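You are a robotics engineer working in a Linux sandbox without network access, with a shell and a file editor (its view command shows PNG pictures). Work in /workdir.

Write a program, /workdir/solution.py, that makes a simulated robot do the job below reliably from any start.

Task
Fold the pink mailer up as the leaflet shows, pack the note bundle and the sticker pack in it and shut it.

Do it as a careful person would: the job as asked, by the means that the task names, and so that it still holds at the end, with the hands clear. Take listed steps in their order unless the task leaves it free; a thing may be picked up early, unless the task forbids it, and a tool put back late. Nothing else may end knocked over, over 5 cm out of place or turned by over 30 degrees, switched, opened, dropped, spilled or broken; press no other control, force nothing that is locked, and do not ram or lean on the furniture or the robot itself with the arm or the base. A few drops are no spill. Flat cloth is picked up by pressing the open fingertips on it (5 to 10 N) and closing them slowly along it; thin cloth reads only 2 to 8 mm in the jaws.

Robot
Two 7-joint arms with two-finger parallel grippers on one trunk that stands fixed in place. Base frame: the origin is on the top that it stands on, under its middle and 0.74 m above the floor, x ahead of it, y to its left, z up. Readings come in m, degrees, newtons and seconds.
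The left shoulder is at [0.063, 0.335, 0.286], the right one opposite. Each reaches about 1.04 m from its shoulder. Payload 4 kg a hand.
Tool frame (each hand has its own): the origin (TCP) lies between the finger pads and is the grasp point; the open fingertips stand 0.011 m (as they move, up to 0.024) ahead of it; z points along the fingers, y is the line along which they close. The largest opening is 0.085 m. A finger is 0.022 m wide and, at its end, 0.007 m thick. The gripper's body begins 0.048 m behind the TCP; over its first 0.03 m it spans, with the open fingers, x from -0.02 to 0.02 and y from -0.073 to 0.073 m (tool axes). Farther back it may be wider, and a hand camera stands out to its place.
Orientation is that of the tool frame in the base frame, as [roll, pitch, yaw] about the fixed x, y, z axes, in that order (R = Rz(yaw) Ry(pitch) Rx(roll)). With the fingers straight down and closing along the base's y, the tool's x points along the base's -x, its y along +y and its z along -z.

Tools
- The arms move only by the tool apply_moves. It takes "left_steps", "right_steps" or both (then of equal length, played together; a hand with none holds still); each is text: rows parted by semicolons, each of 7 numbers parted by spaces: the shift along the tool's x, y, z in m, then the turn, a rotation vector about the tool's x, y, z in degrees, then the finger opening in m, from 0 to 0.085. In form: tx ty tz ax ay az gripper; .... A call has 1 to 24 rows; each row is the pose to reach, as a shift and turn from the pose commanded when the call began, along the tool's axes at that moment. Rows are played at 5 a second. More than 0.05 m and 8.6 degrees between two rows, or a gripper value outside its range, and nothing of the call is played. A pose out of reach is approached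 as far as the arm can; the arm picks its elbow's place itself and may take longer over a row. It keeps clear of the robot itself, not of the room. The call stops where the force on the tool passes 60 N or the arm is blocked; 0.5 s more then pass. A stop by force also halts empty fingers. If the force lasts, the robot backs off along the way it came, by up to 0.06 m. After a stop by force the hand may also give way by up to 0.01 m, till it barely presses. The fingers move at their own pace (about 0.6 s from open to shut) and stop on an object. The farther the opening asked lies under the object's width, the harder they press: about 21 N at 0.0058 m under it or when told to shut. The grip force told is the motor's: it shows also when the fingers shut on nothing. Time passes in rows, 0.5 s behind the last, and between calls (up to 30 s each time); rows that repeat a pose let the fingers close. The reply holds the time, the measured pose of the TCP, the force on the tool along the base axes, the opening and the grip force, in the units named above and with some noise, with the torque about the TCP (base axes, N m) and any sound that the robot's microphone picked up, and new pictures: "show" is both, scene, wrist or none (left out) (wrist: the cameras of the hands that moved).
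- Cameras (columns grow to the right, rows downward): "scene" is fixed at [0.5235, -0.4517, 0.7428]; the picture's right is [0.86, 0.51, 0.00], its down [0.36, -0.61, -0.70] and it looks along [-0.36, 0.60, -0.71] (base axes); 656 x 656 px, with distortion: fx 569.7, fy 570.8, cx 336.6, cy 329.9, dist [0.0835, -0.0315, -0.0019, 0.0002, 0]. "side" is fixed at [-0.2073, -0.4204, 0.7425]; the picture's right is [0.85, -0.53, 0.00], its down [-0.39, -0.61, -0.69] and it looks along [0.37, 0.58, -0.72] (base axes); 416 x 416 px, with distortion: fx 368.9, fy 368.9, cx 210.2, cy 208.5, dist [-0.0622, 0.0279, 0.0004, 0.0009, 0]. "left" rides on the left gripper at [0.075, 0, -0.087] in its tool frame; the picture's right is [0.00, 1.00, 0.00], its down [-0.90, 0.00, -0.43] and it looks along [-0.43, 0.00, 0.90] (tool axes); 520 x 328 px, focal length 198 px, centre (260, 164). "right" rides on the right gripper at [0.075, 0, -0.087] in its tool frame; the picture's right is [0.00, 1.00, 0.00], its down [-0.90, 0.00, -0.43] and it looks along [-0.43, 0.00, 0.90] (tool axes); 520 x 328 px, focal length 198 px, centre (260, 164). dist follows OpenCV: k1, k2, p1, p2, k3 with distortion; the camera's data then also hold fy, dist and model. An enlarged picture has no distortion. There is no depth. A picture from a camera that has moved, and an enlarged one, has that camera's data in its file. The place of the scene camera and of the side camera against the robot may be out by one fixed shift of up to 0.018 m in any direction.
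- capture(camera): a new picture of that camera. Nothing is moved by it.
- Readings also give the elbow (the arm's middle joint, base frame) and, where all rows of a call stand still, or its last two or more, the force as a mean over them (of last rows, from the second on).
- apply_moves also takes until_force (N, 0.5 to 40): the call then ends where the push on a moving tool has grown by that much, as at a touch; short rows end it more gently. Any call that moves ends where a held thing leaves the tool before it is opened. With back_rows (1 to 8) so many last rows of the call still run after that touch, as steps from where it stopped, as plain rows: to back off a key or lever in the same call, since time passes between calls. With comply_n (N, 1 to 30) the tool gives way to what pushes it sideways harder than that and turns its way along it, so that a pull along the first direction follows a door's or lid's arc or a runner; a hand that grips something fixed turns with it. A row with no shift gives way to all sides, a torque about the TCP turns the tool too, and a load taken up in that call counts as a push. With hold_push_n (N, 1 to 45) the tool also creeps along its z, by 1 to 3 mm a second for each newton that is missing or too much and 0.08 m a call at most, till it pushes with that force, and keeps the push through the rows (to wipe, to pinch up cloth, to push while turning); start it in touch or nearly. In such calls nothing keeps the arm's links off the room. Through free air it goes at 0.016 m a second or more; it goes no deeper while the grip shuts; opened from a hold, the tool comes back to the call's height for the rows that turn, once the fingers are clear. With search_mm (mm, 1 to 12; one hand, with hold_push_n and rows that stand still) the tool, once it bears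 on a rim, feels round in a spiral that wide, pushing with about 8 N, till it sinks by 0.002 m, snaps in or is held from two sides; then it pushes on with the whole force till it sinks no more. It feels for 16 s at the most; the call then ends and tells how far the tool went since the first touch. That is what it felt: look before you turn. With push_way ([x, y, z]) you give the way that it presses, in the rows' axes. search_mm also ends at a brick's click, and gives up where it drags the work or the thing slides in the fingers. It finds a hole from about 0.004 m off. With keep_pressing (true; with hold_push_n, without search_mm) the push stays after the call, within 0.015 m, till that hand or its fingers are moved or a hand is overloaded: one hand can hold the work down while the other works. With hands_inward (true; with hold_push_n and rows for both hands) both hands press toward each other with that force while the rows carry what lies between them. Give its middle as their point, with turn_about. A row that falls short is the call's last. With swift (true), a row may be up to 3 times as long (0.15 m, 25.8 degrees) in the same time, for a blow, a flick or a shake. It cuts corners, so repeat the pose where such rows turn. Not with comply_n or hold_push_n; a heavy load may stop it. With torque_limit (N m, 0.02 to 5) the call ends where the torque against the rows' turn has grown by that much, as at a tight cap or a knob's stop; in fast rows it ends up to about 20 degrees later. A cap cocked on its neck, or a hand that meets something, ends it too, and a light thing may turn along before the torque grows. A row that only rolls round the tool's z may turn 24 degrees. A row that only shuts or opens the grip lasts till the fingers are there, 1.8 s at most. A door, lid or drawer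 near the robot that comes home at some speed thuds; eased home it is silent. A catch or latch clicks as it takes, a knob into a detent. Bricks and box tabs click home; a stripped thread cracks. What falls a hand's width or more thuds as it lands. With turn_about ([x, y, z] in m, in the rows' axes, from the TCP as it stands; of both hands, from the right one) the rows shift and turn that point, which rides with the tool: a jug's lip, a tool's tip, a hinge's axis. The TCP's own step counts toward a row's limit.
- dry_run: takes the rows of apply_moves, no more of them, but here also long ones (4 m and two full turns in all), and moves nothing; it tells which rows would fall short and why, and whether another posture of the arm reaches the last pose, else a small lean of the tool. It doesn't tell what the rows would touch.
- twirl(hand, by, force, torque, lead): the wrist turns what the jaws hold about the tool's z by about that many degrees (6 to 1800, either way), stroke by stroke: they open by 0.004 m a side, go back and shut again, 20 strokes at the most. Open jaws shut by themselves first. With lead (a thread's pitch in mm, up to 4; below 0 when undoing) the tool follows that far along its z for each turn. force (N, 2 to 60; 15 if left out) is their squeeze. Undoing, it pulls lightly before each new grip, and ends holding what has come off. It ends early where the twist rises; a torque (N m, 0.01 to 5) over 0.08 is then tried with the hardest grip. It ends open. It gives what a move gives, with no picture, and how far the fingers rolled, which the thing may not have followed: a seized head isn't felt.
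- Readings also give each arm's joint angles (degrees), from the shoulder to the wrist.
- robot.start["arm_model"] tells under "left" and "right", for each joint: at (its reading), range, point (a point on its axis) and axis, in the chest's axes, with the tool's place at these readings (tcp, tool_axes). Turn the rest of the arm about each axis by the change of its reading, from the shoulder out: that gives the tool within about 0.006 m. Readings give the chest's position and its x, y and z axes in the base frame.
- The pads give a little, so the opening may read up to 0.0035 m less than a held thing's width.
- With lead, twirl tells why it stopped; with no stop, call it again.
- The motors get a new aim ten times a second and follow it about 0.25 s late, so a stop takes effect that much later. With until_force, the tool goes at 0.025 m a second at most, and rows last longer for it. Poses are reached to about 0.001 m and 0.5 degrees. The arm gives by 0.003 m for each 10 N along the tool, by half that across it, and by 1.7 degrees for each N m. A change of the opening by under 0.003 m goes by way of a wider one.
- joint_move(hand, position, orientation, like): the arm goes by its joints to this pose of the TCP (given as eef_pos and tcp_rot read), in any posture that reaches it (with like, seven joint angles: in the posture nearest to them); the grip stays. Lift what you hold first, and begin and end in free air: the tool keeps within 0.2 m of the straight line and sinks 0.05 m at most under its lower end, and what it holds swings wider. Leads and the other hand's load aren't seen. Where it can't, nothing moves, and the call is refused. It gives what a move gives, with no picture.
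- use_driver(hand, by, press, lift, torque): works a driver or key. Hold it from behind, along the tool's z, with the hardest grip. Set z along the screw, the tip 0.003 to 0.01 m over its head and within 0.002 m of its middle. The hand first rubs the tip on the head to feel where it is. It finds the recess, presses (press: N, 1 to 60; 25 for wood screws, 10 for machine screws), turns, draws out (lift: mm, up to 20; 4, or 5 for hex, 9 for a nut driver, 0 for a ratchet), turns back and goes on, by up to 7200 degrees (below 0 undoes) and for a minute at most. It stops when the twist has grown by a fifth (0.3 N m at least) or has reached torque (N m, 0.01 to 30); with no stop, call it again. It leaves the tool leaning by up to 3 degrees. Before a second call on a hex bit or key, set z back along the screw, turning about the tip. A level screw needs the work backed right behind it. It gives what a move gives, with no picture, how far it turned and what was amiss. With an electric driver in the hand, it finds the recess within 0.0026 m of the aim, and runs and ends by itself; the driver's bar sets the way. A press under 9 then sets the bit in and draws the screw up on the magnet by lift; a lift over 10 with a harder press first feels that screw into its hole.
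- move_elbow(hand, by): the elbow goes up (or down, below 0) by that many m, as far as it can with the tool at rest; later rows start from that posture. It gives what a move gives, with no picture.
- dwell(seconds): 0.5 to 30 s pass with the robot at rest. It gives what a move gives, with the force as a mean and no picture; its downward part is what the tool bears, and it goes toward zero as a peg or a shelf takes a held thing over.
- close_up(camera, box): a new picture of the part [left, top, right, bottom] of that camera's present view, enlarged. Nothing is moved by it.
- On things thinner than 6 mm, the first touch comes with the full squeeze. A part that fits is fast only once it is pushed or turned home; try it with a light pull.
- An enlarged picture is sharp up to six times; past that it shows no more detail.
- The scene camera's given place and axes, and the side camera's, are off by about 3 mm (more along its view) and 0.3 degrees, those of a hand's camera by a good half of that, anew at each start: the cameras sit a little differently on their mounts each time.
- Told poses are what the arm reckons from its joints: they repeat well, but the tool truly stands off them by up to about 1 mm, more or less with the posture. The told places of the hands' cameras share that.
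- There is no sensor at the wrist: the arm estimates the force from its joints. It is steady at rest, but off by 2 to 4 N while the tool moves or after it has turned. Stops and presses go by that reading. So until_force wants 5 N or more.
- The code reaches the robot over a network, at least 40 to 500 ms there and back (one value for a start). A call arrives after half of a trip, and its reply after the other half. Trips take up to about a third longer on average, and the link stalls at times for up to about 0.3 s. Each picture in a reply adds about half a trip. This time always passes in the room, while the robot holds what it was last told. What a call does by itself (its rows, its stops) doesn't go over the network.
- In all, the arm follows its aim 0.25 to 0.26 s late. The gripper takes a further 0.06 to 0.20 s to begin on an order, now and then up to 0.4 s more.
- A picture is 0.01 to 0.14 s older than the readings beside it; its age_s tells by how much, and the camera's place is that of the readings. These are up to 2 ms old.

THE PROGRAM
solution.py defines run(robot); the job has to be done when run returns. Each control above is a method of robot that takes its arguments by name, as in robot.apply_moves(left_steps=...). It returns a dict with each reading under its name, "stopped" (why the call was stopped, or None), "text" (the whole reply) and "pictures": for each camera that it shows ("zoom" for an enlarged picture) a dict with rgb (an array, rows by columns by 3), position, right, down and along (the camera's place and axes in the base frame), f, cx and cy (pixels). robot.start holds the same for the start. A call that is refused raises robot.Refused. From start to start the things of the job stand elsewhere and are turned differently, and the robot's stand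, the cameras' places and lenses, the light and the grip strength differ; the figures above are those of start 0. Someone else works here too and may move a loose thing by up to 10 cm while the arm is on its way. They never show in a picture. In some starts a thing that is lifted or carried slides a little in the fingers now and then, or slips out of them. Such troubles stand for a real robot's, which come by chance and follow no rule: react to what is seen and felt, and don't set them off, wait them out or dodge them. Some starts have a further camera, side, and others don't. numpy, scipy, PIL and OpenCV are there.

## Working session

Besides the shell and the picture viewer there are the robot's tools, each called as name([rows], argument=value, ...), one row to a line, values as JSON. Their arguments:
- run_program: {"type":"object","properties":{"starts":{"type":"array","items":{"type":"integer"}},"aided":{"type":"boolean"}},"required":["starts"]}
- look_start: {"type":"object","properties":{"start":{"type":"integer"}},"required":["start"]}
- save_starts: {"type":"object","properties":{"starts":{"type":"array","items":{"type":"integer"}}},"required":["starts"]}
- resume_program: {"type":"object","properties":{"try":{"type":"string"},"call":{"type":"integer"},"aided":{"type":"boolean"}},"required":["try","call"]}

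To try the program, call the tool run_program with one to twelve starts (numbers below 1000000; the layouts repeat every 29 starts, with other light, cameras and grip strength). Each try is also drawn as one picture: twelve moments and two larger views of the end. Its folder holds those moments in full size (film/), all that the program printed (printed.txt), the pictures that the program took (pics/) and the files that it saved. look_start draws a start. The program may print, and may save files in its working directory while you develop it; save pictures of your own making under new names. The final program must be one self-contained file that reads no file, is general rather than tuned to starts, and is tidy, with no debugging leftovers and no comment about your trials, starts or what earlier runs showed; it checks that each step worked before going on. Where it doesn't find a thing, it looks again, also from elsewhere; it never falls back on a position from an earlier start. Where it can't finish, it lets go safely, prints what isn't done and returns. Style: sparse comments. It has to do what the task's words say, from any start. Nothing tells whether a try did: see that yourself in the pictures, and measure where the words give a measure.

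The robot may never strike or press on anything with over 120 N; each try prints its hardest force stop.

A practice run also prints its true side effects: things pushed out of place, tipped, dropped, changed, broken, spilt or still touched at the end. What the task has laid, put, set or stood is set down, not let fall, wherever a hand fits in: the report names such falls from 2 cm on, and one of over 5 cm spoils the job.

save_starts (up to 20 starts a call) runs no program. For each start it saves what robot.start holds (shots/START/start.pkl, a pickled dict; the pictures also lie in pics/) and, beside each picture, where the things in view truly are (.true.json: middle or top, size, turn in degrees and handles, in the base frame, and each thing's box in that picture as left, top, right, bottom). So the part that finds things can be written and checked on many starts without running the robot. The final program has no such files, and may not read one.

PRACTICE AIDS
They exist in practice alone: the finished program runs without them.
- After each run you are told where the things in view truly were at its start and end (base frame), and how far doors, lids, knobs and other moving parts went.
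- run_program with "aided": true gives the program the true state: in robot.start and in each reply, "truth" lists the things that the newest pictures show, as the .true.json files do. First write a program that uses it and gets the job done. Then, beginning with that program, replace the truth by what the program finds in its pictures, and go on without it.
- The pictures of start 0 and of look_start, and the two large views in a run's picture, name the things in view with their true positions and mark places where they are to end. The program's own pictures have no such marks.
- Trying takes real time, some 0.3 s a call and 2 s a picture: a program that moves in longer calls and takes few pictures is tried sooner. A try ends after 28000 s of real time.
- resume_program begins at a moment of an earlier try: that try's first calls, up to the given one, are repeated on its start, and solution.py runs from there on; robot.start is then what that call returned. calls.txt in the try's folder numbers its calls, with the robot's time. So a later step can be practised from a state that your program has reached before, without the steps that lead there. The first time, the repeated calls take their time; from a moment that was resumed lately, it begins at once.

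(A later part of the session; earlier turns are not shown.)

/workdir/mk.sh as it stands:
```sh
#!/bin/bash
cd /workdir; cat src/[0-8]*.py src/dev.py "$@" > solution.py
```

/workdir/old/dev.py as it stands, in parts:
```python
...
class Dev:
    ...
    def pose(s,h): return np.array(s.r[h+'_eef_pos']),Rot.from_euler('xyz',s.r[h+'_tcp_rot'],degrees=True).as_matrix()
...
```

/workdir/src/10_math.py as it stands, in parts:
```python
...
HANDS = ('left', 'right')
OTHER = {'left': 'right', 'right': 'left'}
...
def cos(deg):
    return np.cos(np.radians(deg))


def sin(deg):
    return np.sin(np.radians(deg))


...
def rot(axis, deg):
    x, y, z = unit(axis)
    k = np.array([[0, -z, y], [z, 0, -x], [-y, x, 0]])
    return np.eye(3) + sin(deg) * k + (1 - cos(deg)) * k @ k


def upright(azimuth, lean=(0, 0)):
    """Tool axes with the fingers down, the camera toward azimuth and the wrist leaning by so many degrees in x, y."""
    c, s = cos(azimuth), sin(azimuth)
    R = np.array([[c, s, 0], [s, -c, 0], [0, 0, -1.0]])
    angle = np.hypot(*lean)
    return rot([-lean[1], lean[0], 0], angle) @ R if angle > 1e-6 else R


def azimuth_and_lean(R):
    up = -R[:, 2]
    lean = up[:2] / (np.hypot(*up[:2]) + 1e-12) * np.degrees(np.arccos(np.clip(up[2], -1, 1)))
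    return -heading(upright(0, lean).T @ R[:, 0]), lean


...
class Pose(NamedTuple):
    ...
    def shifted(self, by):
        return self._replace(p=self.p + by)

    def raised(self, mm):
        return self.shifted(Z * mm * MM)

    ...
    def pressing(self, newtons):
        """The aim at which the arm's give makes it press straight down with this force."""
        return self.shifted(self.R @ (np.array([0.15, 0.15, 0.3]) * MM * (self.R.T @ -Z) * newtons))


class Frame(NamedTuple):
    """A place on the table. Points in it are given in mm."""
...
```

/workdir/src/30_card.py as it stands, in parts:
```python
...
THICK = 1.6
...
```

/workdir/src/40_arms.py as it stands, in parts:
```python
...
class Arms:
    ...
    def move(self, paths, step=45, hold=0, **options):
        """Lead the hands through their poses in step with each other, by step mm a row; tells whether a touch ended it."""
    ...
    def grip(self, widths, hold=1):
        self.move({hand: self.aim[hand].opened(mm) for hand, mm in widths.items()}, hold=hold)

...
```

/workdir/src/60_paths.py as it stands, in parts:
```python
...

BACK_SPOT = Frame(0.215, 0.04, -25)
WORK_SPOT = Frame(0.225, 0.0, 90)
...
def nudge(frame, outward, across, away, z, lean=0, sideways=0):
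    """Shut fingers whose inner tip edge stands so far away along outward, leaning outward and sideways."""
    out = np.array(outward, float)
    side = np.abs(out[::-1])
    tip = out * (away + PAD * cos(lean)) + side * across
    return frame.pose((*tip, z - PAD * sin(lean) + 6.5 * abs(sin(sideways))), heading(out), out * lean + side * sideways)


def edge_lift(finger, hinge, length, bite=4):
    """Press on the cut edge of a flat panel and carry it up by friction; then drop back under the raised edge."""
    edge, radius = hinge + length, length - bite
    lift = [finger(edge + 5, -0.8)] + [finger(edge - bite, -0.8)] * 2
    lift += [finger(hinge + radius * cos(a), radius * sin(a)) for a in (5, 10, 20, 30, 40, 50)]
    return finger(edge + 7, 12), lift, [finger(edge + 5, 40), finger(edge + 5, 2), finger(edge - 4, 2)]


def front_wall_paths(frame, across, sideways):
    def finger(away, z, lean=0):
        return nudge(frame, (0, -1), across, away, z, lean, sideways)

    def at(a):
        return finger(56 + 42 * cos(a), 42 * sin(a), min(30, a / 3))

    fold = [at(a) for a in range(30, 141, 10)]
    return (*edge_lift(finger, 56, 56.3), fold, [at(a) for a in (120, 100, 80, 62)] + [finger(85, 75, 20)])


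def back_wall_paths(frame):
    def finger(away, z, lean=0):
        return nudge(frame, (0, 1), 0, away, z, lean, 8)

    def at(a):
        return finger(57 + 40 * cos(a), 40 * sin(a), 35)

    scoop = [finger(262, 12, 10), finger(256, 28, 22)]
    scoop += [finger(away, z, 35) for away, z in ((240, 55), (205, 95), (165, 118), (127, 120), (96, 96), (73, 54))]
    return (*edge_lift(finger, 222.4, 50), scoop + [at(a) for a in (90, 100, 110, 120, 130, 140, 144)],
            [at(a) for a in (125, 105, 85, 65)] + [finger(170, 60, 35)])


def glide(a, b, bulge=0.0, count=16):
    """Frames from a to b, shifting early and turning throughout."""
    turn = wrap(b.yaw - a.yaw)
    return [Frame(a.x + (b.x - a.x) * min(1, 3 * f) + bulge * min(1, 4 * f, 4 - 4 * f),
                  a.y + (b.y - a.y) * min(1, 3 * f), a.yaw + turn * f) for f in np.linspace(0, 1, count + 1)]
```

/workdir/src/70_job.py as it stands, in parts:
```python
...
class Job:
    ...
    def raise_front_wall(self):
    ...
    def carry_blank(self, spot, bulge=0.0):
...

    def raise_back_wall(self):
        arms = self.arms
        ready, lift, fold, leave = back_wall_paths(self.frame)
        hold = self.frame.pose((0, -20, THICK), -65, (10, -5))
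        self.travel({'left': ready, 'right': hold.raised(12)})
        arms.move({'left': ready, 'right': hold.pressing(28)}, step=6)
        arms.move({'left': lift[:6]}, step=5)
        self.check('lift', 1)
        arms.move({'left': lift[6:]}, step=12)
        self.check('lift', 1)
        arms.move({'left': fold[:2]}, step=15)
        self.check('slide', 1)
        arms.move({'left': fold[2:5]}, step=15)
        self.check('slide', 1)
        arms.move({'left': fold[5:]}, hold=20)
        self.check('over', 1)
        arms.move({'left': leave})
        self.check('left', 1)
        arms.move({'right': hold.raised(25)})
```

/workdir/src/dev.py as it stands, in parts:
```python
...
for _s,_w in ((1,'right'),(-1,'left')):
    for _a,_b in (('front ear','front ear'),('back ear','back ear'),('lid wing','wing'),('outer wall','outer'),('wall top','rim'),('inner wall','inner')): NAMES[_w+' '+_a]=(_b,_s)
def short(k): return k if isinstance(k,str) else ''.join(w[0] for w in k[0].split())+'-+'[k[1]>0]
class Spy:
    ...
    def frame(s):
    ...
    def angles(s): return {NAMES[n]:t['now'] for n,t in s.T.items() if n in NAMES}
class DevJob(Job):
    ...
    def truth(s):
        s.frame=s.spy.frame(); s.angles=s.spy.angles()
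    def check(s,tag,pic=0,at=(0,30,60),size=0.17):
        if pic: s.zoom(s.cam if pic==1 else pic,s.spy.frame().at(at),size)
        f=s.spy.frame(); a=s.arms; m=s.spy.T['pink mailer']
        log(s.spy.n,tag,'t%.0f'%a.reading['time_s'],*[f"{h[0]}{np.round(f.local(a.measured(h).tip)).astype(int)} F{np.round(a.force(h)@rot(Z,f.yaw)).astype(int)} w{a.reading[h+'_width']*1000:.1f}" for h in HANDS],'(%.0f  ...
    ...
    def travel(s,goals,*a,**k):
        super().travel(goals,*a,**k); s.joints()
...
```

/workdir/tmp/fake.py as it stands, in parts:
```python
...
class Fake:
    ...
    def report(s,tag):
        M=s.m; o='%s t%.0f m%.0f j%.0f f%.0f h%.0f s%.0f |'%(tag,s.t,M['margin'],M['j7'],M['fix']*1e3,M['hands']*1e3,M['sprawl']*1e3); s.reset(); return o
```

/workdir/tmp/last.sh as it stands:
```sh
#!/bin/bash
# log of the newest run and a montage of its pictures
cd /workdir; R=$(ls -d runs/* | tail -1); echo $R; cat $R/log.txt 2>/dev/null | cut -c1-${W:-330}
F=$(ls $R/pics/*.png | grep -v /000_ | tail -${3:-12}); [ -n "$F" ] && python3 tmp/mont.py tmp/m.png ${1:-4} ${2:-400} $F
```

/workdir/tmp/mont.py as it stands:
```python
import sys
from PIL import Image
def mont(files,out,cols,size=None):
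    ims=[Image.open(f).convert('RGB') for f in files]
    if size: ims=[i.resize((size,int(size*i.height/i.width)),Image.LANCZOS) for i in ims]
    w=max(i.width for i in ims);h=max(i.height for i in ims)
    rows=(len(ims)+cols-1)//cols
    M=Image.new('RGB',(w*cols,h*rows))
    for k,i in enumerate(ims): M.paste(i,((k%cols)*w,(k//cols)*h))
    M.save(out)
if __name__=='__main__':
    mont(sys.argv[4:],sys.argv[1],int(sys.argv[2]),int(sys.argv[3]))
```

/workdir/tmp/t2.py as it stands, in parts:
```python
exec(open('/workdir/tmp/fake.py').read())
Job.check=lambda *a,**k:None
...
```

```bash
cd /workdir && tmp/last.sh 4 380 9
```

```text
runs/015_start24
   J [ 31  35  31 130 -30  30 -41] [  54   35   -6  124  -22   20 -129]
6 pre t48 l[  1 290  12] F[ 0 -2 -1] w0.0 r[ -1 -20   3] F[ 0 -4 25] w0.0 (215 39 -25.3 z1 t0) front=81
7 lift t53 l[  2 268  39] F[-1  9  6] w0.0 r[ -1 -20   3] F[ 0 -4 25] w0.0 (215 39 -25.3 z1 t0) front=81 flap=48
8 under t54 l[  1 282   3] F[3 6 1] w0.0 r[ -1 -20   3] F[ 0 -5 25] w0.0 (215 39 -25.3 z1 t0) front=81 flap=21
9 l t56 l[  1 273  11] F[0 1 1] w0.0 r[ -1 -20   3] F[ 0 -4 25] w0.0 (215 39 -25.3 z1 t0) front=81 flap=35
11 l t57 l[  1 266  25] F[ 1  0 -1] w0.0 r[ -1 -20   3] F[ 0 -4 25] w0.0 (215 39 -25.2 z1 t0) flap=30 front=81 back=3 lid=4
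12 l t58 l[  1 249  50] F[-1  0  0] w0.0 r[ -1 -20   3] F[ 0 -5 25] w0.0 (215 39 -25.2 z1 t0) flap=29 front=81 back=8 lid=8
14 l t60 l[  1 214  90] F[ 1  1 -1] w0.0 r[ -1 -20   3] F[ 1 -4 25] w0.0 (215 39 -25.2 z1 t0) flap=26 front=81 lid=14 back=22
15 l t62 l[  1 174 113] F[-2 -1  0] w0.0 r[ -1 -20   3] F[ 0 -5 25] w0.0 (215 39 -25.2 z1 t0) flap=21 front=81 lid=20 back=35
17 l t63 l[  1 136 115] F[ 0 -1 -1] w0.0 r[ -1 -20   3] F[ 0 -5 25] w0.0 (215 39 -25.2 z1 t0) flap=21 front=81 lid=17 back=50
18 l t65 l[  1 105  91] F[0 0 0] w0.0 r[ -1 -19   3] F[ 0 -4 24] w0.0 (215 39 -25.3 z1 t0) lid=14 front=81 flap=20 back=62
20 l t66 l[ 0 83 49] F[0 0 1] w0.0 r[ -1 -19   3] F[ 0 -5 24] w0.0 (215 39 -25.3 z1 t0) front=81 lid=6 back=72 flap=20
21 l t68 l[ 1 66 35] F[ 0  1 -1] w0.0 r[ -1 -19   3] F[ 0 -5 24] w0.0 (215 39 -25.3 z1 t0) back=89 front=81 lid=6 flap=20
23 l t68 l[ 1 60 34] F[0 2 0] w0.0 r[ -1 -19   3] F[ 1 -5 25] w0.0 (215 39 -25.2 z1 t0) back=98 front=81 lid=3
24 l t70 l[ 1 54 33] F[0 4 2] w0.0 r[ -1 -19   3] F[ 0 -5 25] w0.0 (215 39 -25.3 z1 t0) back=107 front=81 lid=-8 flap=16
25 l t71 l[ 1 48 31] F[0 5 4] w0.0 r[ -1 -19   3] F[ 0 -5 25] w0.0 (215 39 -25.3 z1 t0) back=116 front=81 lid=-21 flap=16
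27 l t72 l[ 1 42 27] F[0 4 5] w0.0 r[ -1 -19   3] F[ 0 -5 25] w0.0 (215 39 -25.3 z1 t0) back=126 front=81 lid=-39 flap=16
28 l t73 l[ 1 37 23] F[1 3 6] w0.0 r[ -1 -19   3] F[ 0 -5 25] w0.0 (215 39 -25.3 z1 t0) back=136 front=81 lid=-54 flap=16
29 l t74 l[ 1 35 21] F[0 4 6] w0.0 r[ -1 -19   3] F[ 0 -5 25] w0.0 (215 39 -25.3 z1 t0) back=139 front=81 lid=-59 be+=-2 be-=-2 flap=16
31 over t77 l[ 1 34 21] F[1 4 5] w0.0 r[ -1 -20   3] F[ 0 -5 25] w0.0 (215 39 -25.5 z1 t0) back=140 front=81 lid=-60 be+=-5 be-=-5 flap=16
32 left t80 l[  0 179  54] F[-1 -2 -2] w0.0 r[ -1 -19   3] F[ 1 -4 25] w0.0 (215 39 -25.5 z1 t0) front=81 lid=-28 flap=16 back=72
34 end t81 l[  1 179  55] F[ 0 -1 -2] w0.0 r[  0 -20  26] F[ 1 -2  1] w0.0 (215 39 -25.3 z1 t0) front=81 lid=-28 flap=16 back=71
   J [ 41  35 -36 113  30  42 110] [  8  -2   7 117   0  65 -62]
40 grip t99 l[ 30 -56  27] F[ 1  0 -1] w2.0 r[ 258 -273  239] F[ 1 -2  1] w0.0 (215 37 -25.3 z1 t0) front=90 back=69 lid=-28
41 carried t103 l[ 31 -56  27] F[-1 -2 -2] w2.0 r[-318 -108  239] F[-2  0  1] w0.0 (226 -1 89.6 z1 t0) front=90 back=68 lid=-28
   J [  68   -1   30  124    0   57 -127] [  24    0  -13  123    0   56 -127]
45 A t111 l[170 -43 214] F[-1  0 -1] w85.2 r[-170  -44  213] F[-3  0  1] w84.8 (226 -1 90.0 z1 t0) 
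```

View /workdir/tmp/m.png

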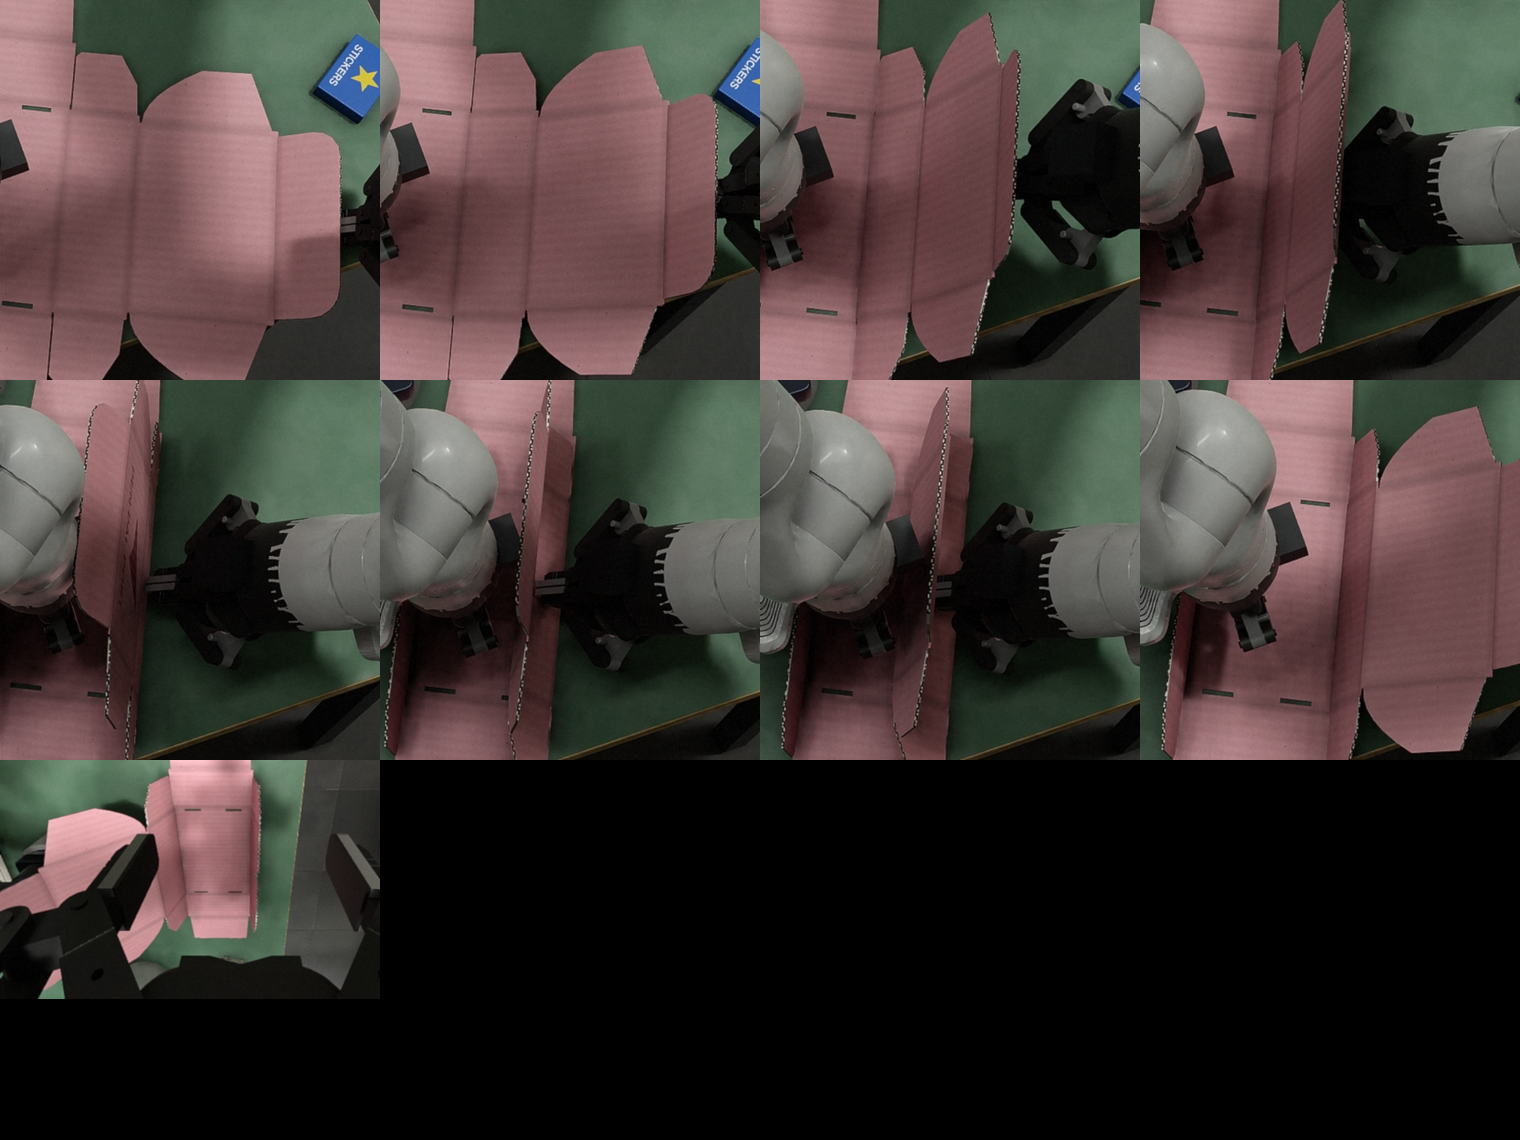

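```bash
cd /workdir
python3 - <<'E'
p='src/60_paths.py'; s=open(p).read()
s=s.replace("Frame(0.215, 0.04, -25)","Frame(0.215, 0.05, -15)")
s=s.replace("fold = [at(a) for a in range(30, 141, 10)]","fold = [at(a) for a in range(28, 149, 10)]").replace("(120, 100, 80, 62)","(130, 110, 95, 85, 70)")
s=s.replace("nudge(frame, (0, 1), 0, away","nudge(frame, (0, 1), 20, away")
s=s.replace("""(90, 100, 110, 120, 130, 140, 144)],
            [at(a) for a in (125, 105, 85, 65)] + [finger(170, 60, 35)])""","""(90, 100, 110, 120, 130, 140, 147, 153)],
            [at(a) for a in (135, 120, 105)] + [finger(45, 70, 35), finger(20, 125, 35)],
            [finger(70, 125, 35), finger(120, 110, 35), finger(170, 100, 35)])""")
s=s.replace("def glide(",'''def ear_paths(frame, side, end):
    """Sweep an ear of the front (end -1) or back (end 1) wall round, well past square."""
    def at(a, reach=38):
        out = np.array([sin(a), cos(a)])
        clear = max(np.abs(out) @ [6.5, 11], np.abs(out) @ [11, 7.5]) + THICK / 2
        x, y = np.array([83.5 + reach * cos(a), 57 - reach * sin(a)]) + clear * out
        if end > 0:
            return frame.pose((side * x, y + 14 * max(0, cos(a)), 13), -90, (side * min(a, 120) / 10, -20 + a / 20))
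        return frame.pose((side * x, -y, 12), -90, (side * 12, 0))

    return (at(-12, 65), [at(-15)] + [at(a) for a in range(0, 151, 15)] + [at(156)],
            [at(a) for a in (135, 115, 100, 85, 70)] + [at(55, 50)])


def side_wall_paths(frame, side):
    """Raise the outer wall, iron the inner wall over with the leading finger and close the other one up behind."""
    def finger(away, z):
        return nudge(frame, (side, 0), 0, away, z, 0, -16)

    def leading(x, z, lean, width, forward=20):
        R = rot(Y, side * lean) @ upright(-90, (0, -forward))
        tip = (side * (x + width / 2 * cos(lean)), 0, z - width / 2 * sin(lean))
        return frame.pose(tip, *azimuth_and_lean(R), width)

    def straddling(a):
        lean = 25 * max(0, 1 - a / 70)
        x = 80 - 42 * cos(a)
        return leading(x, 61 - 46 * sin(a), lean, (86.5 - x) / cos(lean), 8 + lean * 0.48)

    ready, lift, _ = edge_lift(finger, 146, 55.7)
    under = [finger(210, 40), leading(222, 30, 10, 0), leading(220, 7, 10, 0)]
    scoop = [leading(*v, 0) for v in ((208, 7, 10), (198, 14, 20), (180, 38, 25), (160, 52, 25), (138, 55, 25),
                                      (118, 50, 25), (96, 46, 25))]
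    iron = [leading(x, z, 25, 53) for x, z in ((96, 50), (92, 72), (78, 82), (62, 73), (49, 66))]
    return ready, lift, under, scoop, iron, [straddling(a) for a in range(0, 91, 10)]


def base_hold(frame, side, away):
    return frame.pose((-side * away, -5, THICK), 90 + side * 90, (-side * 15, -8))


def glide(''')
open(p,'w').write(s)
p='src/70_job.py'; s=open(p).read()
a=s.index('    def raise_back_wall')
s=s[:a]+'''    def pin(self, hand, ready, hold):
        self.travel({hand: ready, OTHER[hand]: hold.raised(12)})
        self.arms.move({hand: ready, OTHER[hand]: hold.pressing(32)}, step=6)

    def raise_back_wall(self):
        arms = self.arms
        ready, lift, under, fold, right_lid, leave = back_wall_paths(self.frame)
        hold = self.frame.pose((10, -28, THICK), -90, (14, -23))
        self.pin('left', ready, hold)
        arms.move({'left': lift}, step=5)
        self.check('lift')
        arms.move({'left': under}, step=20)
        arms.move({'left': fold}, step=15, hold=25)
        self.check('over', 1)
        arms.move({'left': right_lid}, step=15, hold=10)
        self.check('lid')
        arms.move({'left': leave}, step=12)
        arms.move({'right': hold.raised(25)})

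    def fold_ears(self, side):
        arms, hand = self.arms, HANDS[side < 0]
        hold = base_hold(self.frame, side, 35)
        for end in (-1, 1):
            ready, fold, leave = ear_paths(self.frame, side, end)
            if end < 0:
                self.pin(hand, ready, hold)
            else:
                arms.move({hand: [ready.shifted(self.frame.at((0, -70, 0)) - self.frame.at((0, 0, 0))), ready]})
            arms.move({hand: fold[:8]})
            self.check('ear')
            arms.move({hand: fold[8:]}, hold=20)
            self.check('ear', 1)
            arms.move({hand: leave})
            self.check('ear')
        arms.move({OTHER[hand]: hold.raised(25)})

    def roll_side(self, side):
        arms, hand = self.arms, HANDS[side < 0]
        hold = base_hold(self.frame, side, 18)
        ready, lift, under, scoop, iron, tuck = side_wall_paths(self.frame, side)
        at = (side * 90, 0, 40), 0.1
        self.pin(hand, ready, hold)
        arms.move({hand: lift}, step=5)
        self.check('lift', 1, *at)
        arms.move({hand: under}, step=20)
        self.check('under')
        arms.move({hand: scoop[:4]}, step=12)
        self.check('scoop', 1, *at)
        arms.move({hand: scoop[4:]}, step=12)
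        self.check('scoop', 1, *at)
        arms.move({hand: iron[0]}, hold=2)
        arms.move({hand: iron[1:]}, step=10)
        self.check('iron', 1, *at)
        for k in range(0, 10, 3):
            arms.move({hand: [p for p in tuck[max(0, k - 2):k + 1] for _ in range(2)]})
            self.check('tuck', 1, *at)
        arms.grip({hand: 0}, hold=4)
        self.check('squeeze')
        arms.grip({hand: 24})
        arms.move({hand: arms.aim[hand].raised(65), OTHER[hand]: hold.raised(25)})
        self.check('done', 1, *at)


'''
open(p,'w').write(s)
E
cat > tmp/t3.py <<'E'
exec(open('/workdir/tmp/fake.py').read())
r=Fake(24); j=Job(r)
Job.check=lambda s,tag,*a,**k:print(r.report(tag),end=' ')
j.frame=BACK_SPOT; j.angles['front']=85
j.raise_back_wall(); j.angles.update(back=84,lid=-10,flap=18); print()
j.carry_blank(WORK_SPOT,0.03); j.frame=WORK_SPOT; print()
for s in (-1,1):
    j.fold_ears(s); j.angles.update({('front ear',s):85,('back ear',s):85}); print()
for s in (1,-1):
    j.roll_side(s); j.angles.update({(k,s):90 for k in ('outer','rim','inner')}); print()
E
python3 tmp/t3.py
cat > exp/a1.py <<'E'
def main(j):
    j.truth(); j.cam='side'
    j.raise_front_wall(); j.check('front'); j.truth()
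    j.carry_blank(BACK_SPOT); j.check('P1',1,(0,190,40),0.13); j.truth()
    j.raise_back_wall(); j.check('back'); j.truth()
    j.carry_blank(WORK_SPOT,0.03); j.check('A',1); j.truth()
    for s in (-1,1): j.fold_ears(s); j.check('EARS'); j.truth()
    for s in (1,-1): j.roll_side(s); j.check('SIDE'); j.truth()
E
./mk.sh exp/a1.py
```

```text
lift t14 m7 j85 f89 h151 s32 | over t30 m7 j84 f134 h48 s49 | lid t34 m7 j47 f158 h43 s0 | 
grip t50 m7 j131 f60 h53 s77 | carried t54 m15 j126 f74 h164 s0 | 
ear t65 m-3 j82 f106 h56 s0 | ear t71 m-4 j51 f127 h16 s0 | ear t73 m-4 j67 f124 h27 s0 | ear t77 m3 j19 f79 h53 s0 | ear t84 m9 j11 f102 h24 s0 | ear t86 m8 j10 f118 h31 s0 | 
ear t94 m-3 j98 f106 h56 s0 | ear t100 m-4 j51 f127 h16 s0 | ear t102 m-4 j67 f124 h27 s0 | ear t106 m3 j19 f79 h53 s0 | ear t112 m9 j11 f102 h24 s0 | ear t114 m8 j10 f118 h31 s0 | 
lift t124 m5 j106 f103 h71 s0 | under t128 m5 j104 f97 h139 s0 | scoop t131 m6 j43 f116 h125 s0 | scoop t132 m7 j37 f137 h61 s0 | iron t136 m8 j40 f147 h28 s0 | tuck t137 m12 j31 f146 h17 s0 | tuck t139 m12 j25 f143 h10 s0 | tuck t141 m13 j26 f126 h0 s0 | tuck t143 m13 j37 f120 h0 s0 | squeeze t145 m13 j36 f122 h11 s0 | done t147 m6 j85 f102 h6 s0 | 
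lift t156 m5 j106 f102 h11 s0 | under t160 m5 j104 f97 h139 s0 | scoop t162 m6 j43 f116 h125 s0 | scoop t164 m7 j37 f137 h61 s0 | iron t168 m8 j40 f147 h28 s0 | tuck t169 m12 j31 f146 h17 s0 | tuck t171 m12 j25 f143 h10 s0 | tuck t173 m13 j26 f126 h0 s0 | tuck t175 m13 j37 f120 h0 s0 | squeeze t176 m13 j36 f122 h11 s0 | done t178 m6 j85 f102 h6 s0 | 
```

```bash
cd /workdir && python3 - <<'E'
p='src/60_paths.py'; s=open(p).read()
s=s.replace("(side * x, -y, 12), -90, (side * 12, 0))","(side * x, -y, 12), -90, (side * 10, -8))").replace("(-side * 15, -8))","(-side * 18, -9))").replace("def base_hold(frame, side, away)","def base_hold(frame, side)").replace("-side * away, -5","-side * 30, -3")
open(p,'w').write(s)
p='src/70_job.py'; s=open(p).read().replace('side, 35)','side)').replace('side, 18)','side)'); open(p,'w').write(s)
E
python3 tmp/t3.py | sed -n '3p;5p'; ./mk.sh exp/a1.py
```

```text
ear t65 m6 j70 f106 h55 s0 | ear t72 m6 j6 f142 h17 s0 | ear t73 m6 j13 f142 h27 s0 | ear t77 m4 j19 f79 h54 s0 | ear t84 m9 j11 f102 h25 s0 | ear t86 m8 j10 f118 h32 s0 | 
lift t124 m6 j106 f106 h83 s0 | under t128 m5 j104 f97 h157 s0 | scoop t131 m6 j43 f116 h143 s0 | scoop t133 m7 j37 f137 h79 s0 | iron t136 m8 j40 f147 h46 s0 | tuck t138 m12 j31 f146 h35 s0 | tuck t139 m12 j25 f143 h28 s0 | tuck t141 m13 j26 f126 h18 s0 | tuck t143 m13 j37 f120 h18 s0 | squeeze t145 m13 j36 f122 h28 s0 | done t147 m8 j67 f106 h25 s0 | 
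```

run_program(starts=[24], aided=true)

```text
start 24: the program ran to its end; ended at 234 s after 111 calls; force stops 0; side effects: none; picture: runs/016_start24/film.png
truly, at the start (base frame, m): pink mailer middle [0.201, -0.034, 0.001], turned 87.0 degrees; note bundle middle [0.236, -0.314, 0.009], turned 73.0 degrees; pink mailer inside top [0.197, -0.034, 0.002], turned 87.0 degrees; sticker pack middle [0.2, 0.343, 0.009], turned -81.0 degrees; pink mailer right front ear middle [0.289, 0.07, 0.001], turned to -0.0 degrees (shut 90.0, open 0.0); pink mailer front wall middle [0.285, -0.038, 0.001], turned to 0.0 degrees (shut 90.0, open 0.0); pink mailer right inner wall middle [0.21, 0.141, 0.001], turned to 0.0 degrees (shut 90.0, open 0.0); pink mailer right wall top middle [0.208, 0.111, 0.001], turned to 0.0 degrees (shut 90.0, open 0.0); pink mailer right outer wall middle [0.207, 0.08, 0.001], turned to -0.0 degrees (shut 90.0, open 0.0); pink mailer left front ear middle [0.279, -0.146, 0.001], turned to -0.0 degrees (shut 90.0, open 0.0); pink mailer left inner wall middle [0.193, -0.21, 0.001], turned to 0.0 degrees (shut 90.0, open 0.0); pink mailer left wall top middle [0.194, -0.179, 0.001], turned to 0.0 degrees (shut 90.0, open 0.0); pink mailer left outer wall middle [0.196, -0.149, 0.001], turned to -0.0 degrees (shut 90.0, open 0.0); pink mailer right back ear middle [0.124, 0.078, 0.001], turned to 0.0 degrees (shut 90.0, open 0.0); pink mailer back wall middle [0.117, -0.03, 0.001], turned to -0.0 degrees (shut 90.0, open 0.0)
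truly, at the end (base frame, m): pink mailer middle [0.225, 0.001, 0.001], turned 90.0 degrees; note bundle middle [0.236, -0.314, 0.009], turned 73.0 degrees; pink mailer inside top [0.221, 0.001, 0.002], turned 90.0 degrees; sticker pack middle [0.234, 0.395, 0.009], turned 1.0 degrees; pink mailer right front ear middle [0.262, 0.084, 0.032], turned to 90.7 degrees (shut 90.0, open 0.0); pink mailer front wall middle [0.286, 0.001, 0.029], turned to 79.4 degrees (shut 90.0, open 0.0); pink mailer left front ear middle [0.262, -0.082, 0.032], turned to 90.0 degrees (shut 90.0, open 0.0); pink mailer right outer wall middle [0.225, 0.115, 0.004], turned to 5.4 degrees (shut 90.0, open 0.0); pink mailer left inner wall middle [0.225, -0.145, 0.035], turned to 86.5 degrees (shut 90.0, open 0.0); pink mailer left outer wall middle [0.225, -0.113, 0.004], turned to 5.2 degrees (shut 90.0, open 0.0); pink mailer back wall middle [0.141, 0.001, 0.001], turned to 0.0 degrees (shut 90.0, open 0.0); pink mailer right inner wall middle [0.225, 0.152, 0.035], turned to 75.9 degrees (shut 90.0, open 0.0); pink mailer right wall top middle [0.225, 0.146, 0.007], turned to 1.3 degrees (shut 90.0, open 0.0); pink mailer left wall top middle [0.225, -0.144, 0.006], turned to 0.9 degrees (shut 90.0, open 0.0); pink mailer right back ear middle [0.142, 0.109, 0.001], turned to 0.2 degrees (shut 90.0, open 0.0); pink mailer left back ear middle [0.142, -0.107, 0.001], turned to 0.1 degrees (shut 90.0, open 0.0)
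truly, parts that move: pink mailer right front ear turns from 90 (shut) to 0 (open) degrees: -0 at the start, -21 to 156.5 on the way, 90.7 at the end; pink mailer front wall turns from 90 (shut) to 0 (open) degrees: 0 at the start, 0 to 146.8 on the way, 79.4 at the end; pink mailer right inner wall turns from 90 (shut) to 0 (open) degrees: 0 at the start, 0 to 135.9 on the way, 75.9 at the end; pink mailer right wall top turns from 90 (shut) to 0 (open) degrees: 0 at the start, 0 to 13.9 on the way, 1.3 at the end; pink mailer right outer wall turns from 90 (shut) to 0 (open) degrees: -0 at the start, -0.1 to 18.5 on the way, 5.4 at the end; pink mailer left front ear turns from 90 (shut) to 0 (open) degrees: -0 at the start, -21 to 154.7 on the way, 90 at the end; pink mailer left inner wall turns from 90 (shut) to 0 (open) degrees: 0 at the start, 0 to 150.6 on the way, 86.5 at the end; pink mailer left wall top turns from 90 (shut) to 0 (open) degrees: 0 at the start, -0.1 to 14.1 on the way, 0.9 at the end
```

```bash
cd /workdir; tmp/last.sh 5 320 25
```

```text
runs/016_start24
   J [ 73  36  -9 120  35  26  41] [ 44  35   0 119   0  26 -46]
3 lift t12 l[-8 14  3] F[ 5  1 23] w0.0 r[ -24 -105   43] F[-3 -8  4] w0.0 (201 -34 87.3 z1 t0) front=49
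6 over t22 l[-8 14  3] F[ 5  1 23] w0.0 r[-24 -31  18] F[-3 -3  6] w0.0 (201 -35 87.2 z1 t0) front=147 fe-=-21 fe+=-21
8 front t25 l[-8 15 26] F[-2 -1 -1] w0.0 r[-24 -96  71] F[0 2 1] w0.0 (201 -35 87.2 z1 t0) front=84 fe-=-6 fe+=-6
   J [ 54  30  -7 114   5  37  29] [ 14  -3  11 118   0  65 -63]
11 grip t31 l[ 30 -56  26] F[-1 -2 -1] w2.0 r[-278 -141  240] F[-1  0  2] w0.0 (202 -35 87.1 z1 t0) front=90 fe+=-6 fe-=-6
12 carried t35 l[ 30 -56  26] F[ 1  0 -1] w2.0 r[ 205 -326  240] F[ 0 -2  2] w0.0 (215 49 -15.1 z1 t0) front=90 fe+=-6 fe-=-6
15 P1 t38 l[ 29 -56  72] F[ 1  1 -2] w24.8 r[ 204 -327  240] F[ 0 -1  2] w0.0 (215 49 -14.9 z1 t0) front=84 fe+=-6 fe-=-6
   J [ 28  33  33 136 -33  27 -42] [ 10  50 -50 136 -60 -14 -87]
19 lift t52 l[ 22 223  36] F[ 0 -2 -2] w0.0 r[ 14 -68   4] F[ 3 -6 32] w0.0 (221 89 -15.5 z1 t0) front=84 fe+=-6 fe-=-6
24 over t68 l[ 24 -10  14] F[ 0 -2 -1] w0.0 r[ 14 -68   4] F[ 3 -6 31] w0.0 (222 90 -15.5 z1 t0) front=84 fe+=-6 fe-=-6
25 lid t73 l[ 24 -12 121] F[ 0 -1 -1] w0.0 r[ 14 -68   4] F[ 3 -5 32] w0.0 (222 90 -15.4 z1 t0) front=84 fe+=-6 fe-=-6
27 back t78 l[ 23 137  95] F[-1 -3 -2] w0.0 r[ 15 -70  27] F[ 0  1 -1] w0.0 (222 91 -15.4 z1 t0) front=84 fe+=-6 fe-=-6
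   J [ 41  26 -35 128  28  33  99] [ 12  -2  10 117   0  65 -62]
31 grip t91 l[-30 -56  26] F[ 2  0 -2] w2.0 r[ 212 -368  240] F[ 0 -2  1] w0.0 (222 90 -15.3 z1 t0) front=90 fe-=-6 fe+=-6
32 carried t96 l[-31 -56  26] F[-2  0 -2] w2.0 r[-321 -103  240] F[-2  0  1] w0.0 (226 0 90.0 z1 t0) front=90 fe-=-6 fe+=-6
35 A t98 l[-30 -56  71] F[-2 -1  1] w24.8 r[-321 -104  240] F[-2  0  1] w0.0 (226 0 90.0 z1 t0) front=84 fe-=-6 fe+=-6
   J [ 53  34  15 135 -78  28 -55] [ 14  34 -12 130 -17  21  -8]
38 ear t108 l[30 -3  5] F[ 4  1 35] w0.0 r[-96 -18  12] F[-2 -1  4] w0.0 (226 0 90.0 z1 t0) fe-=93 front=85 fe+=-6
41 ear t114 l[30 -3  4] F[ 4  1 36] w0.0 r[-54 -29  12] F[-1  0  0] w0.0 (226 0 90.0 z1 t0) fe-=155 front=80 fe+=-6
42 ear t117 l[30 -3  4] F[ 4  2 36] w0.0 r[-124  -24   12] F[-2 -1  1] w0.0 (226 0 90.0 z1 t0) fe-=81 front=77 fe+=-6
44 ear t121 l[30 -4  5] F[ 4  1 34] w0.0 r[-96  18  13] F[-1 -1 -1] w0.0 (226 0 90.0 z1 t0) fe-=81 front=77 fe+=-6
47 ear t127 l[30 -4  5] F[ 4  1 34] w0.0 r[-54  29  12] F[-1  1  0] w0.0 (226 0 90.0 z1 t0) front=77 fe-=81 fe+=-6
48 ear t130 l[30 -4  5] F[ 3  0 34] w0.0 r[-124   32   13] F[-1  1  1] w0.0 (226 -0 90.0 z1 t0) front=77 fe-=81 fe+=-6
49 EARS t130 l[30 -3 27] F[-1  1  0] w0.0 r[-125   32   13] F[-1  1  1] w0.0 (226 1 90.0 z1 t0) front=77 fe-=81 fe+=-6
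   J [ 34  33  15 131 -46  29  22] [ 36  34  -8 134 -68  16 -66]
52 ear t139 l[ 95 -20  13] F[-2  2  4] w0.0 r[-31  -3   4] F[-5 -3 40] w0.0 (226 1 90.0 z1 t0) fe+=93 fe-=81 front=85
55 ear t146 l[ 53 -29  12] F[-3  1  0] w0.0 r[-31  -3   4] F[-5 -3 40] w0.0 (226 1 90.0 z1 t0) fe+=156 fe-=81 front=79
56 ear t148 l[123 -24  12] F[-2  1 -1] w0.0 r[-31  -3   4] F[-4 -3 40] w0.0 (226 1 90.0 z1 t0) fe+=83 fe-=81 front=77
58 ear t152 l[94 19 13] F[-2  0 -1] w0.0 r[-31  -3   4] F[-4 -4 40] w0.0 (226 1 90.0 z1 t0) fe+=83 fe-=81 front=77
61 ear t159 l[54 29 13] F[-1  0  1] w0.0 r[-31  -3   4] F[-4 -3 40] w0.0 (226 1 90.2 z1 t0) fe-=81 front=77 fe+=83
62 ear t161 l[123  31  14] F[-3  0  0] w0.0 r[-31  -3   4] F[-3 -4 41] w0.0 (226 1 90.2 z1 t0) fe-=81 front=77 fe+=83
63 EARS t162 l[123  31  13] F[-3  1  0] w0.0 r[-31  -3  27] F[0 0 2] w0.0 (226 1 90.2 z1 t0) fe-=81 front=77 fe+=83
   J [ 55  39  46 139 -49  42 -58] [ 37  34  -6 135 -71  17 -63]
67 lift t171 l[193   0  44] F[7 0 9] w0.0 r[-30  -2   4] F[-5 -2 45] w0.0 (226 1 90.2 z1 t0) i+=45 fe-=81 front=77 r+=6 fe+=83
68 under t176 l[219   0   7] F[-2  1  0] w0.0 r[-30  -3   4] F[-4 -2 45] w0.0 (225 1 90.2 z1 t0) i+=18 fe-=81 front=77 fe+=83
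70 scoop t178 l[159  -1  52] F[-1  0 -1] w0.0 r[-30  -3   4] F[-5 -2 44] w0.0 (225 1 90.3 z1 t0) i+=49 fe-=81 r+=14 front=77 o+=18 fe+=83
72 scoop t180 l[95  0 46] F[-3  1  0] w0.0 r[-30  -3   4] F[-4 -2 44] w0.0 (225 1 90.3 z1 t0) i+=130 fe+=83 fe-=81 o+=14 r+=9 front=77
75 iron t185 l[72  0 56] F[-2 -1  0] w52.8 r[-30  -3   4] F[-4 -2 44] w0.0 (225 1 90.2 z1 t0) fe+=83 fe-=81 i+=133 front=77 o+=14 r+=8
77 tuck t186 l[62  0 51] F[-2  2  1] w54.0 r[-30  -3   4] F[-4 -2 44] w0.0 (225 1 90.1 z1 t0) fe+=86 fe-=81 front=77 i+=136 o+=10 r+=8
79 tuck t189 l[64  0 33] F[-4  0  0] w44.0 r[-30  -3   4] F[-5 -2 44] w0.0 (225 1 90.0 z1 t0) fe+=92 fe-=81 front=79 o+=5 i+=76
81 tuck t191 l[72 -1 21] F[-2  0  0] w28.0 r[-30  -3   4] F[-5 -2 44] w0.0 (225 1 90.0 z1 t0) fe+=92 o+=5 fe-=81 front=79 i+=76
83 tuck t193 l[83 -1 16] F[-2  1  0] w5.6 r[-30  -3   4] F[-5 -2 44] w0.0 (225 1 90.0 z1 t0) fe+=92 o+=5 fe-=81 front=79 i+=76
84 squeeze t195 l[83 -1 15] F[-1  0  0] w2.0 r[-30  -3   4] F[-4 -2 44] w0.0 (225 1 90.0 z1 t0) fe+=91 o+=5 fe-=81 front=79 i+=76
87 done t198 l[83  0 81] F[-3  1 -1] w24.0 r[-30  -4  26] F[-2 -1 -2] w0.0 (225 1 90.0 z1 t0) fe-=81 front=79 fe+=91 i+=76 o+=5
87 SIDE t198 l[83  0 81] F[-3  1 -1] w24.0 r[-30  -4  26] F[-2 -1 -2] w0.0 (225 1 90.0 z1 t0) fe-=81 front=79 fe+=91 i+=76 o+=5
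   J [ 62  36  27 136 -81  36 -52] [ 40  33  22 138 -35  31 -76]
91 lift t207 l[29 -3  5] F[ 5  0 35] w0.0 r[-194    0   43] F[-9  0  8] w0.0 (225 1 90.0 z1 t0) i-=43 fe+=91 front=79 o+=5 r-=6 i+=76 fe-=81
92 under t211 l[29 -3  5] F[ 4  0 35] w0.0 r[-220    0    7] F[-1 -1 -1] w0.0 (225 1 90.0 z1 t0) i-=18 fe+=91 front=79 o+=5 i+=76 fe-=81
94 scoop t214 l[29 -3  5] F[ 5  1 34] w0.0 r[-160    0   53] F[-1  1  0] w0.0 (225 1 90.0 z1 t0) i-=48 fe+=91 r-=14 front=79 o+=5 o-=18 fe-=81 i+=76
96 scoop t216 l[29 -3  5] F[ 5  1 35] w0.0 r[-96  -1  46] F[0 0 2] w0.0 (225 1 90.0 z1 t0) i-=130 fe-=81 fe+=91 o-=14 r-=9 front=79 o+=5 i+=76
99 iron t220 l[29 -3  5] F[ 5  1 34] w0.0 r[-73  -1  55] F[0 0 0] w53.2 (225 1 90.0 z1 t0) fe-=81 fe+=91 i-=133 front=79 o-=14 o+=5 r-=8 i+=76
101 tuck t222 l[29 -4  5] F[ 5  1 34] w0.0 r[-62   0  50] F[-2  0  0] w53.2 (225 1 90.0 z1 t0) fe-=89 fe+=91 front=80 i-=136 o-=9 o+=5 r-=8 i+=76
103 tuck t224 l[29 -4  5] F[ 4  1 34] w0.0 r[-65   0  33] F[-1 -1  0] w44.0 (225 1 90.0 z1 t0) fe-=90 fe+=91 i-=146 front=80 o-=3 o+=5 r-=7 i+=76
105 tuck t226 l[28 -4  5] F[ 4  0 33] w0.0 r[-73  -1  21] F[-1  0  1] w28.0 (225 1 90.0 z1 t0) fe-=90 fe+=91 i-=151 o-=3 front=80 o+=5 r-=6 i+=76
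107 tuck t228 l[29 -3  5] F[ 4  0 33] w0.0 r[-83  -1  16] F[-1 -1  1] w6.0 (225 1 89.8 z1 t0) fe-=90 o-=5 fe+=91 i-=87 front=80 o+=5 i+=76
108 squeeze t231 l[29 -3  5] F[ 4  0 33] w0.0 r[-83  -1  16] F[-2 -1  1] w2.0 (225 0 89.8 z1 t0) fe-=91 o-=5 fe+=91 i-=86 front=79 o+=5 i+=76
111 done t234 l[30 -3 27] F[-1 -1  1] w0.0 r[-84  -1  81] F[ 0 -1  2] w24.0 (225 1 90.0 z1 t0) fe+=91 front=79 fe-=90 o+=5 i-=86 o-=5 i+=76
111 SIDE t234 l[30 -3 27] F[-1 -1  1] w0.0 r[-84  -1  81] F[ 0 -1  2] w24.0 (225 1 90.0 z1 t0) fe+=91 front=79 fe-=90 o+=5 i-=86 o-=5 i+=76
```

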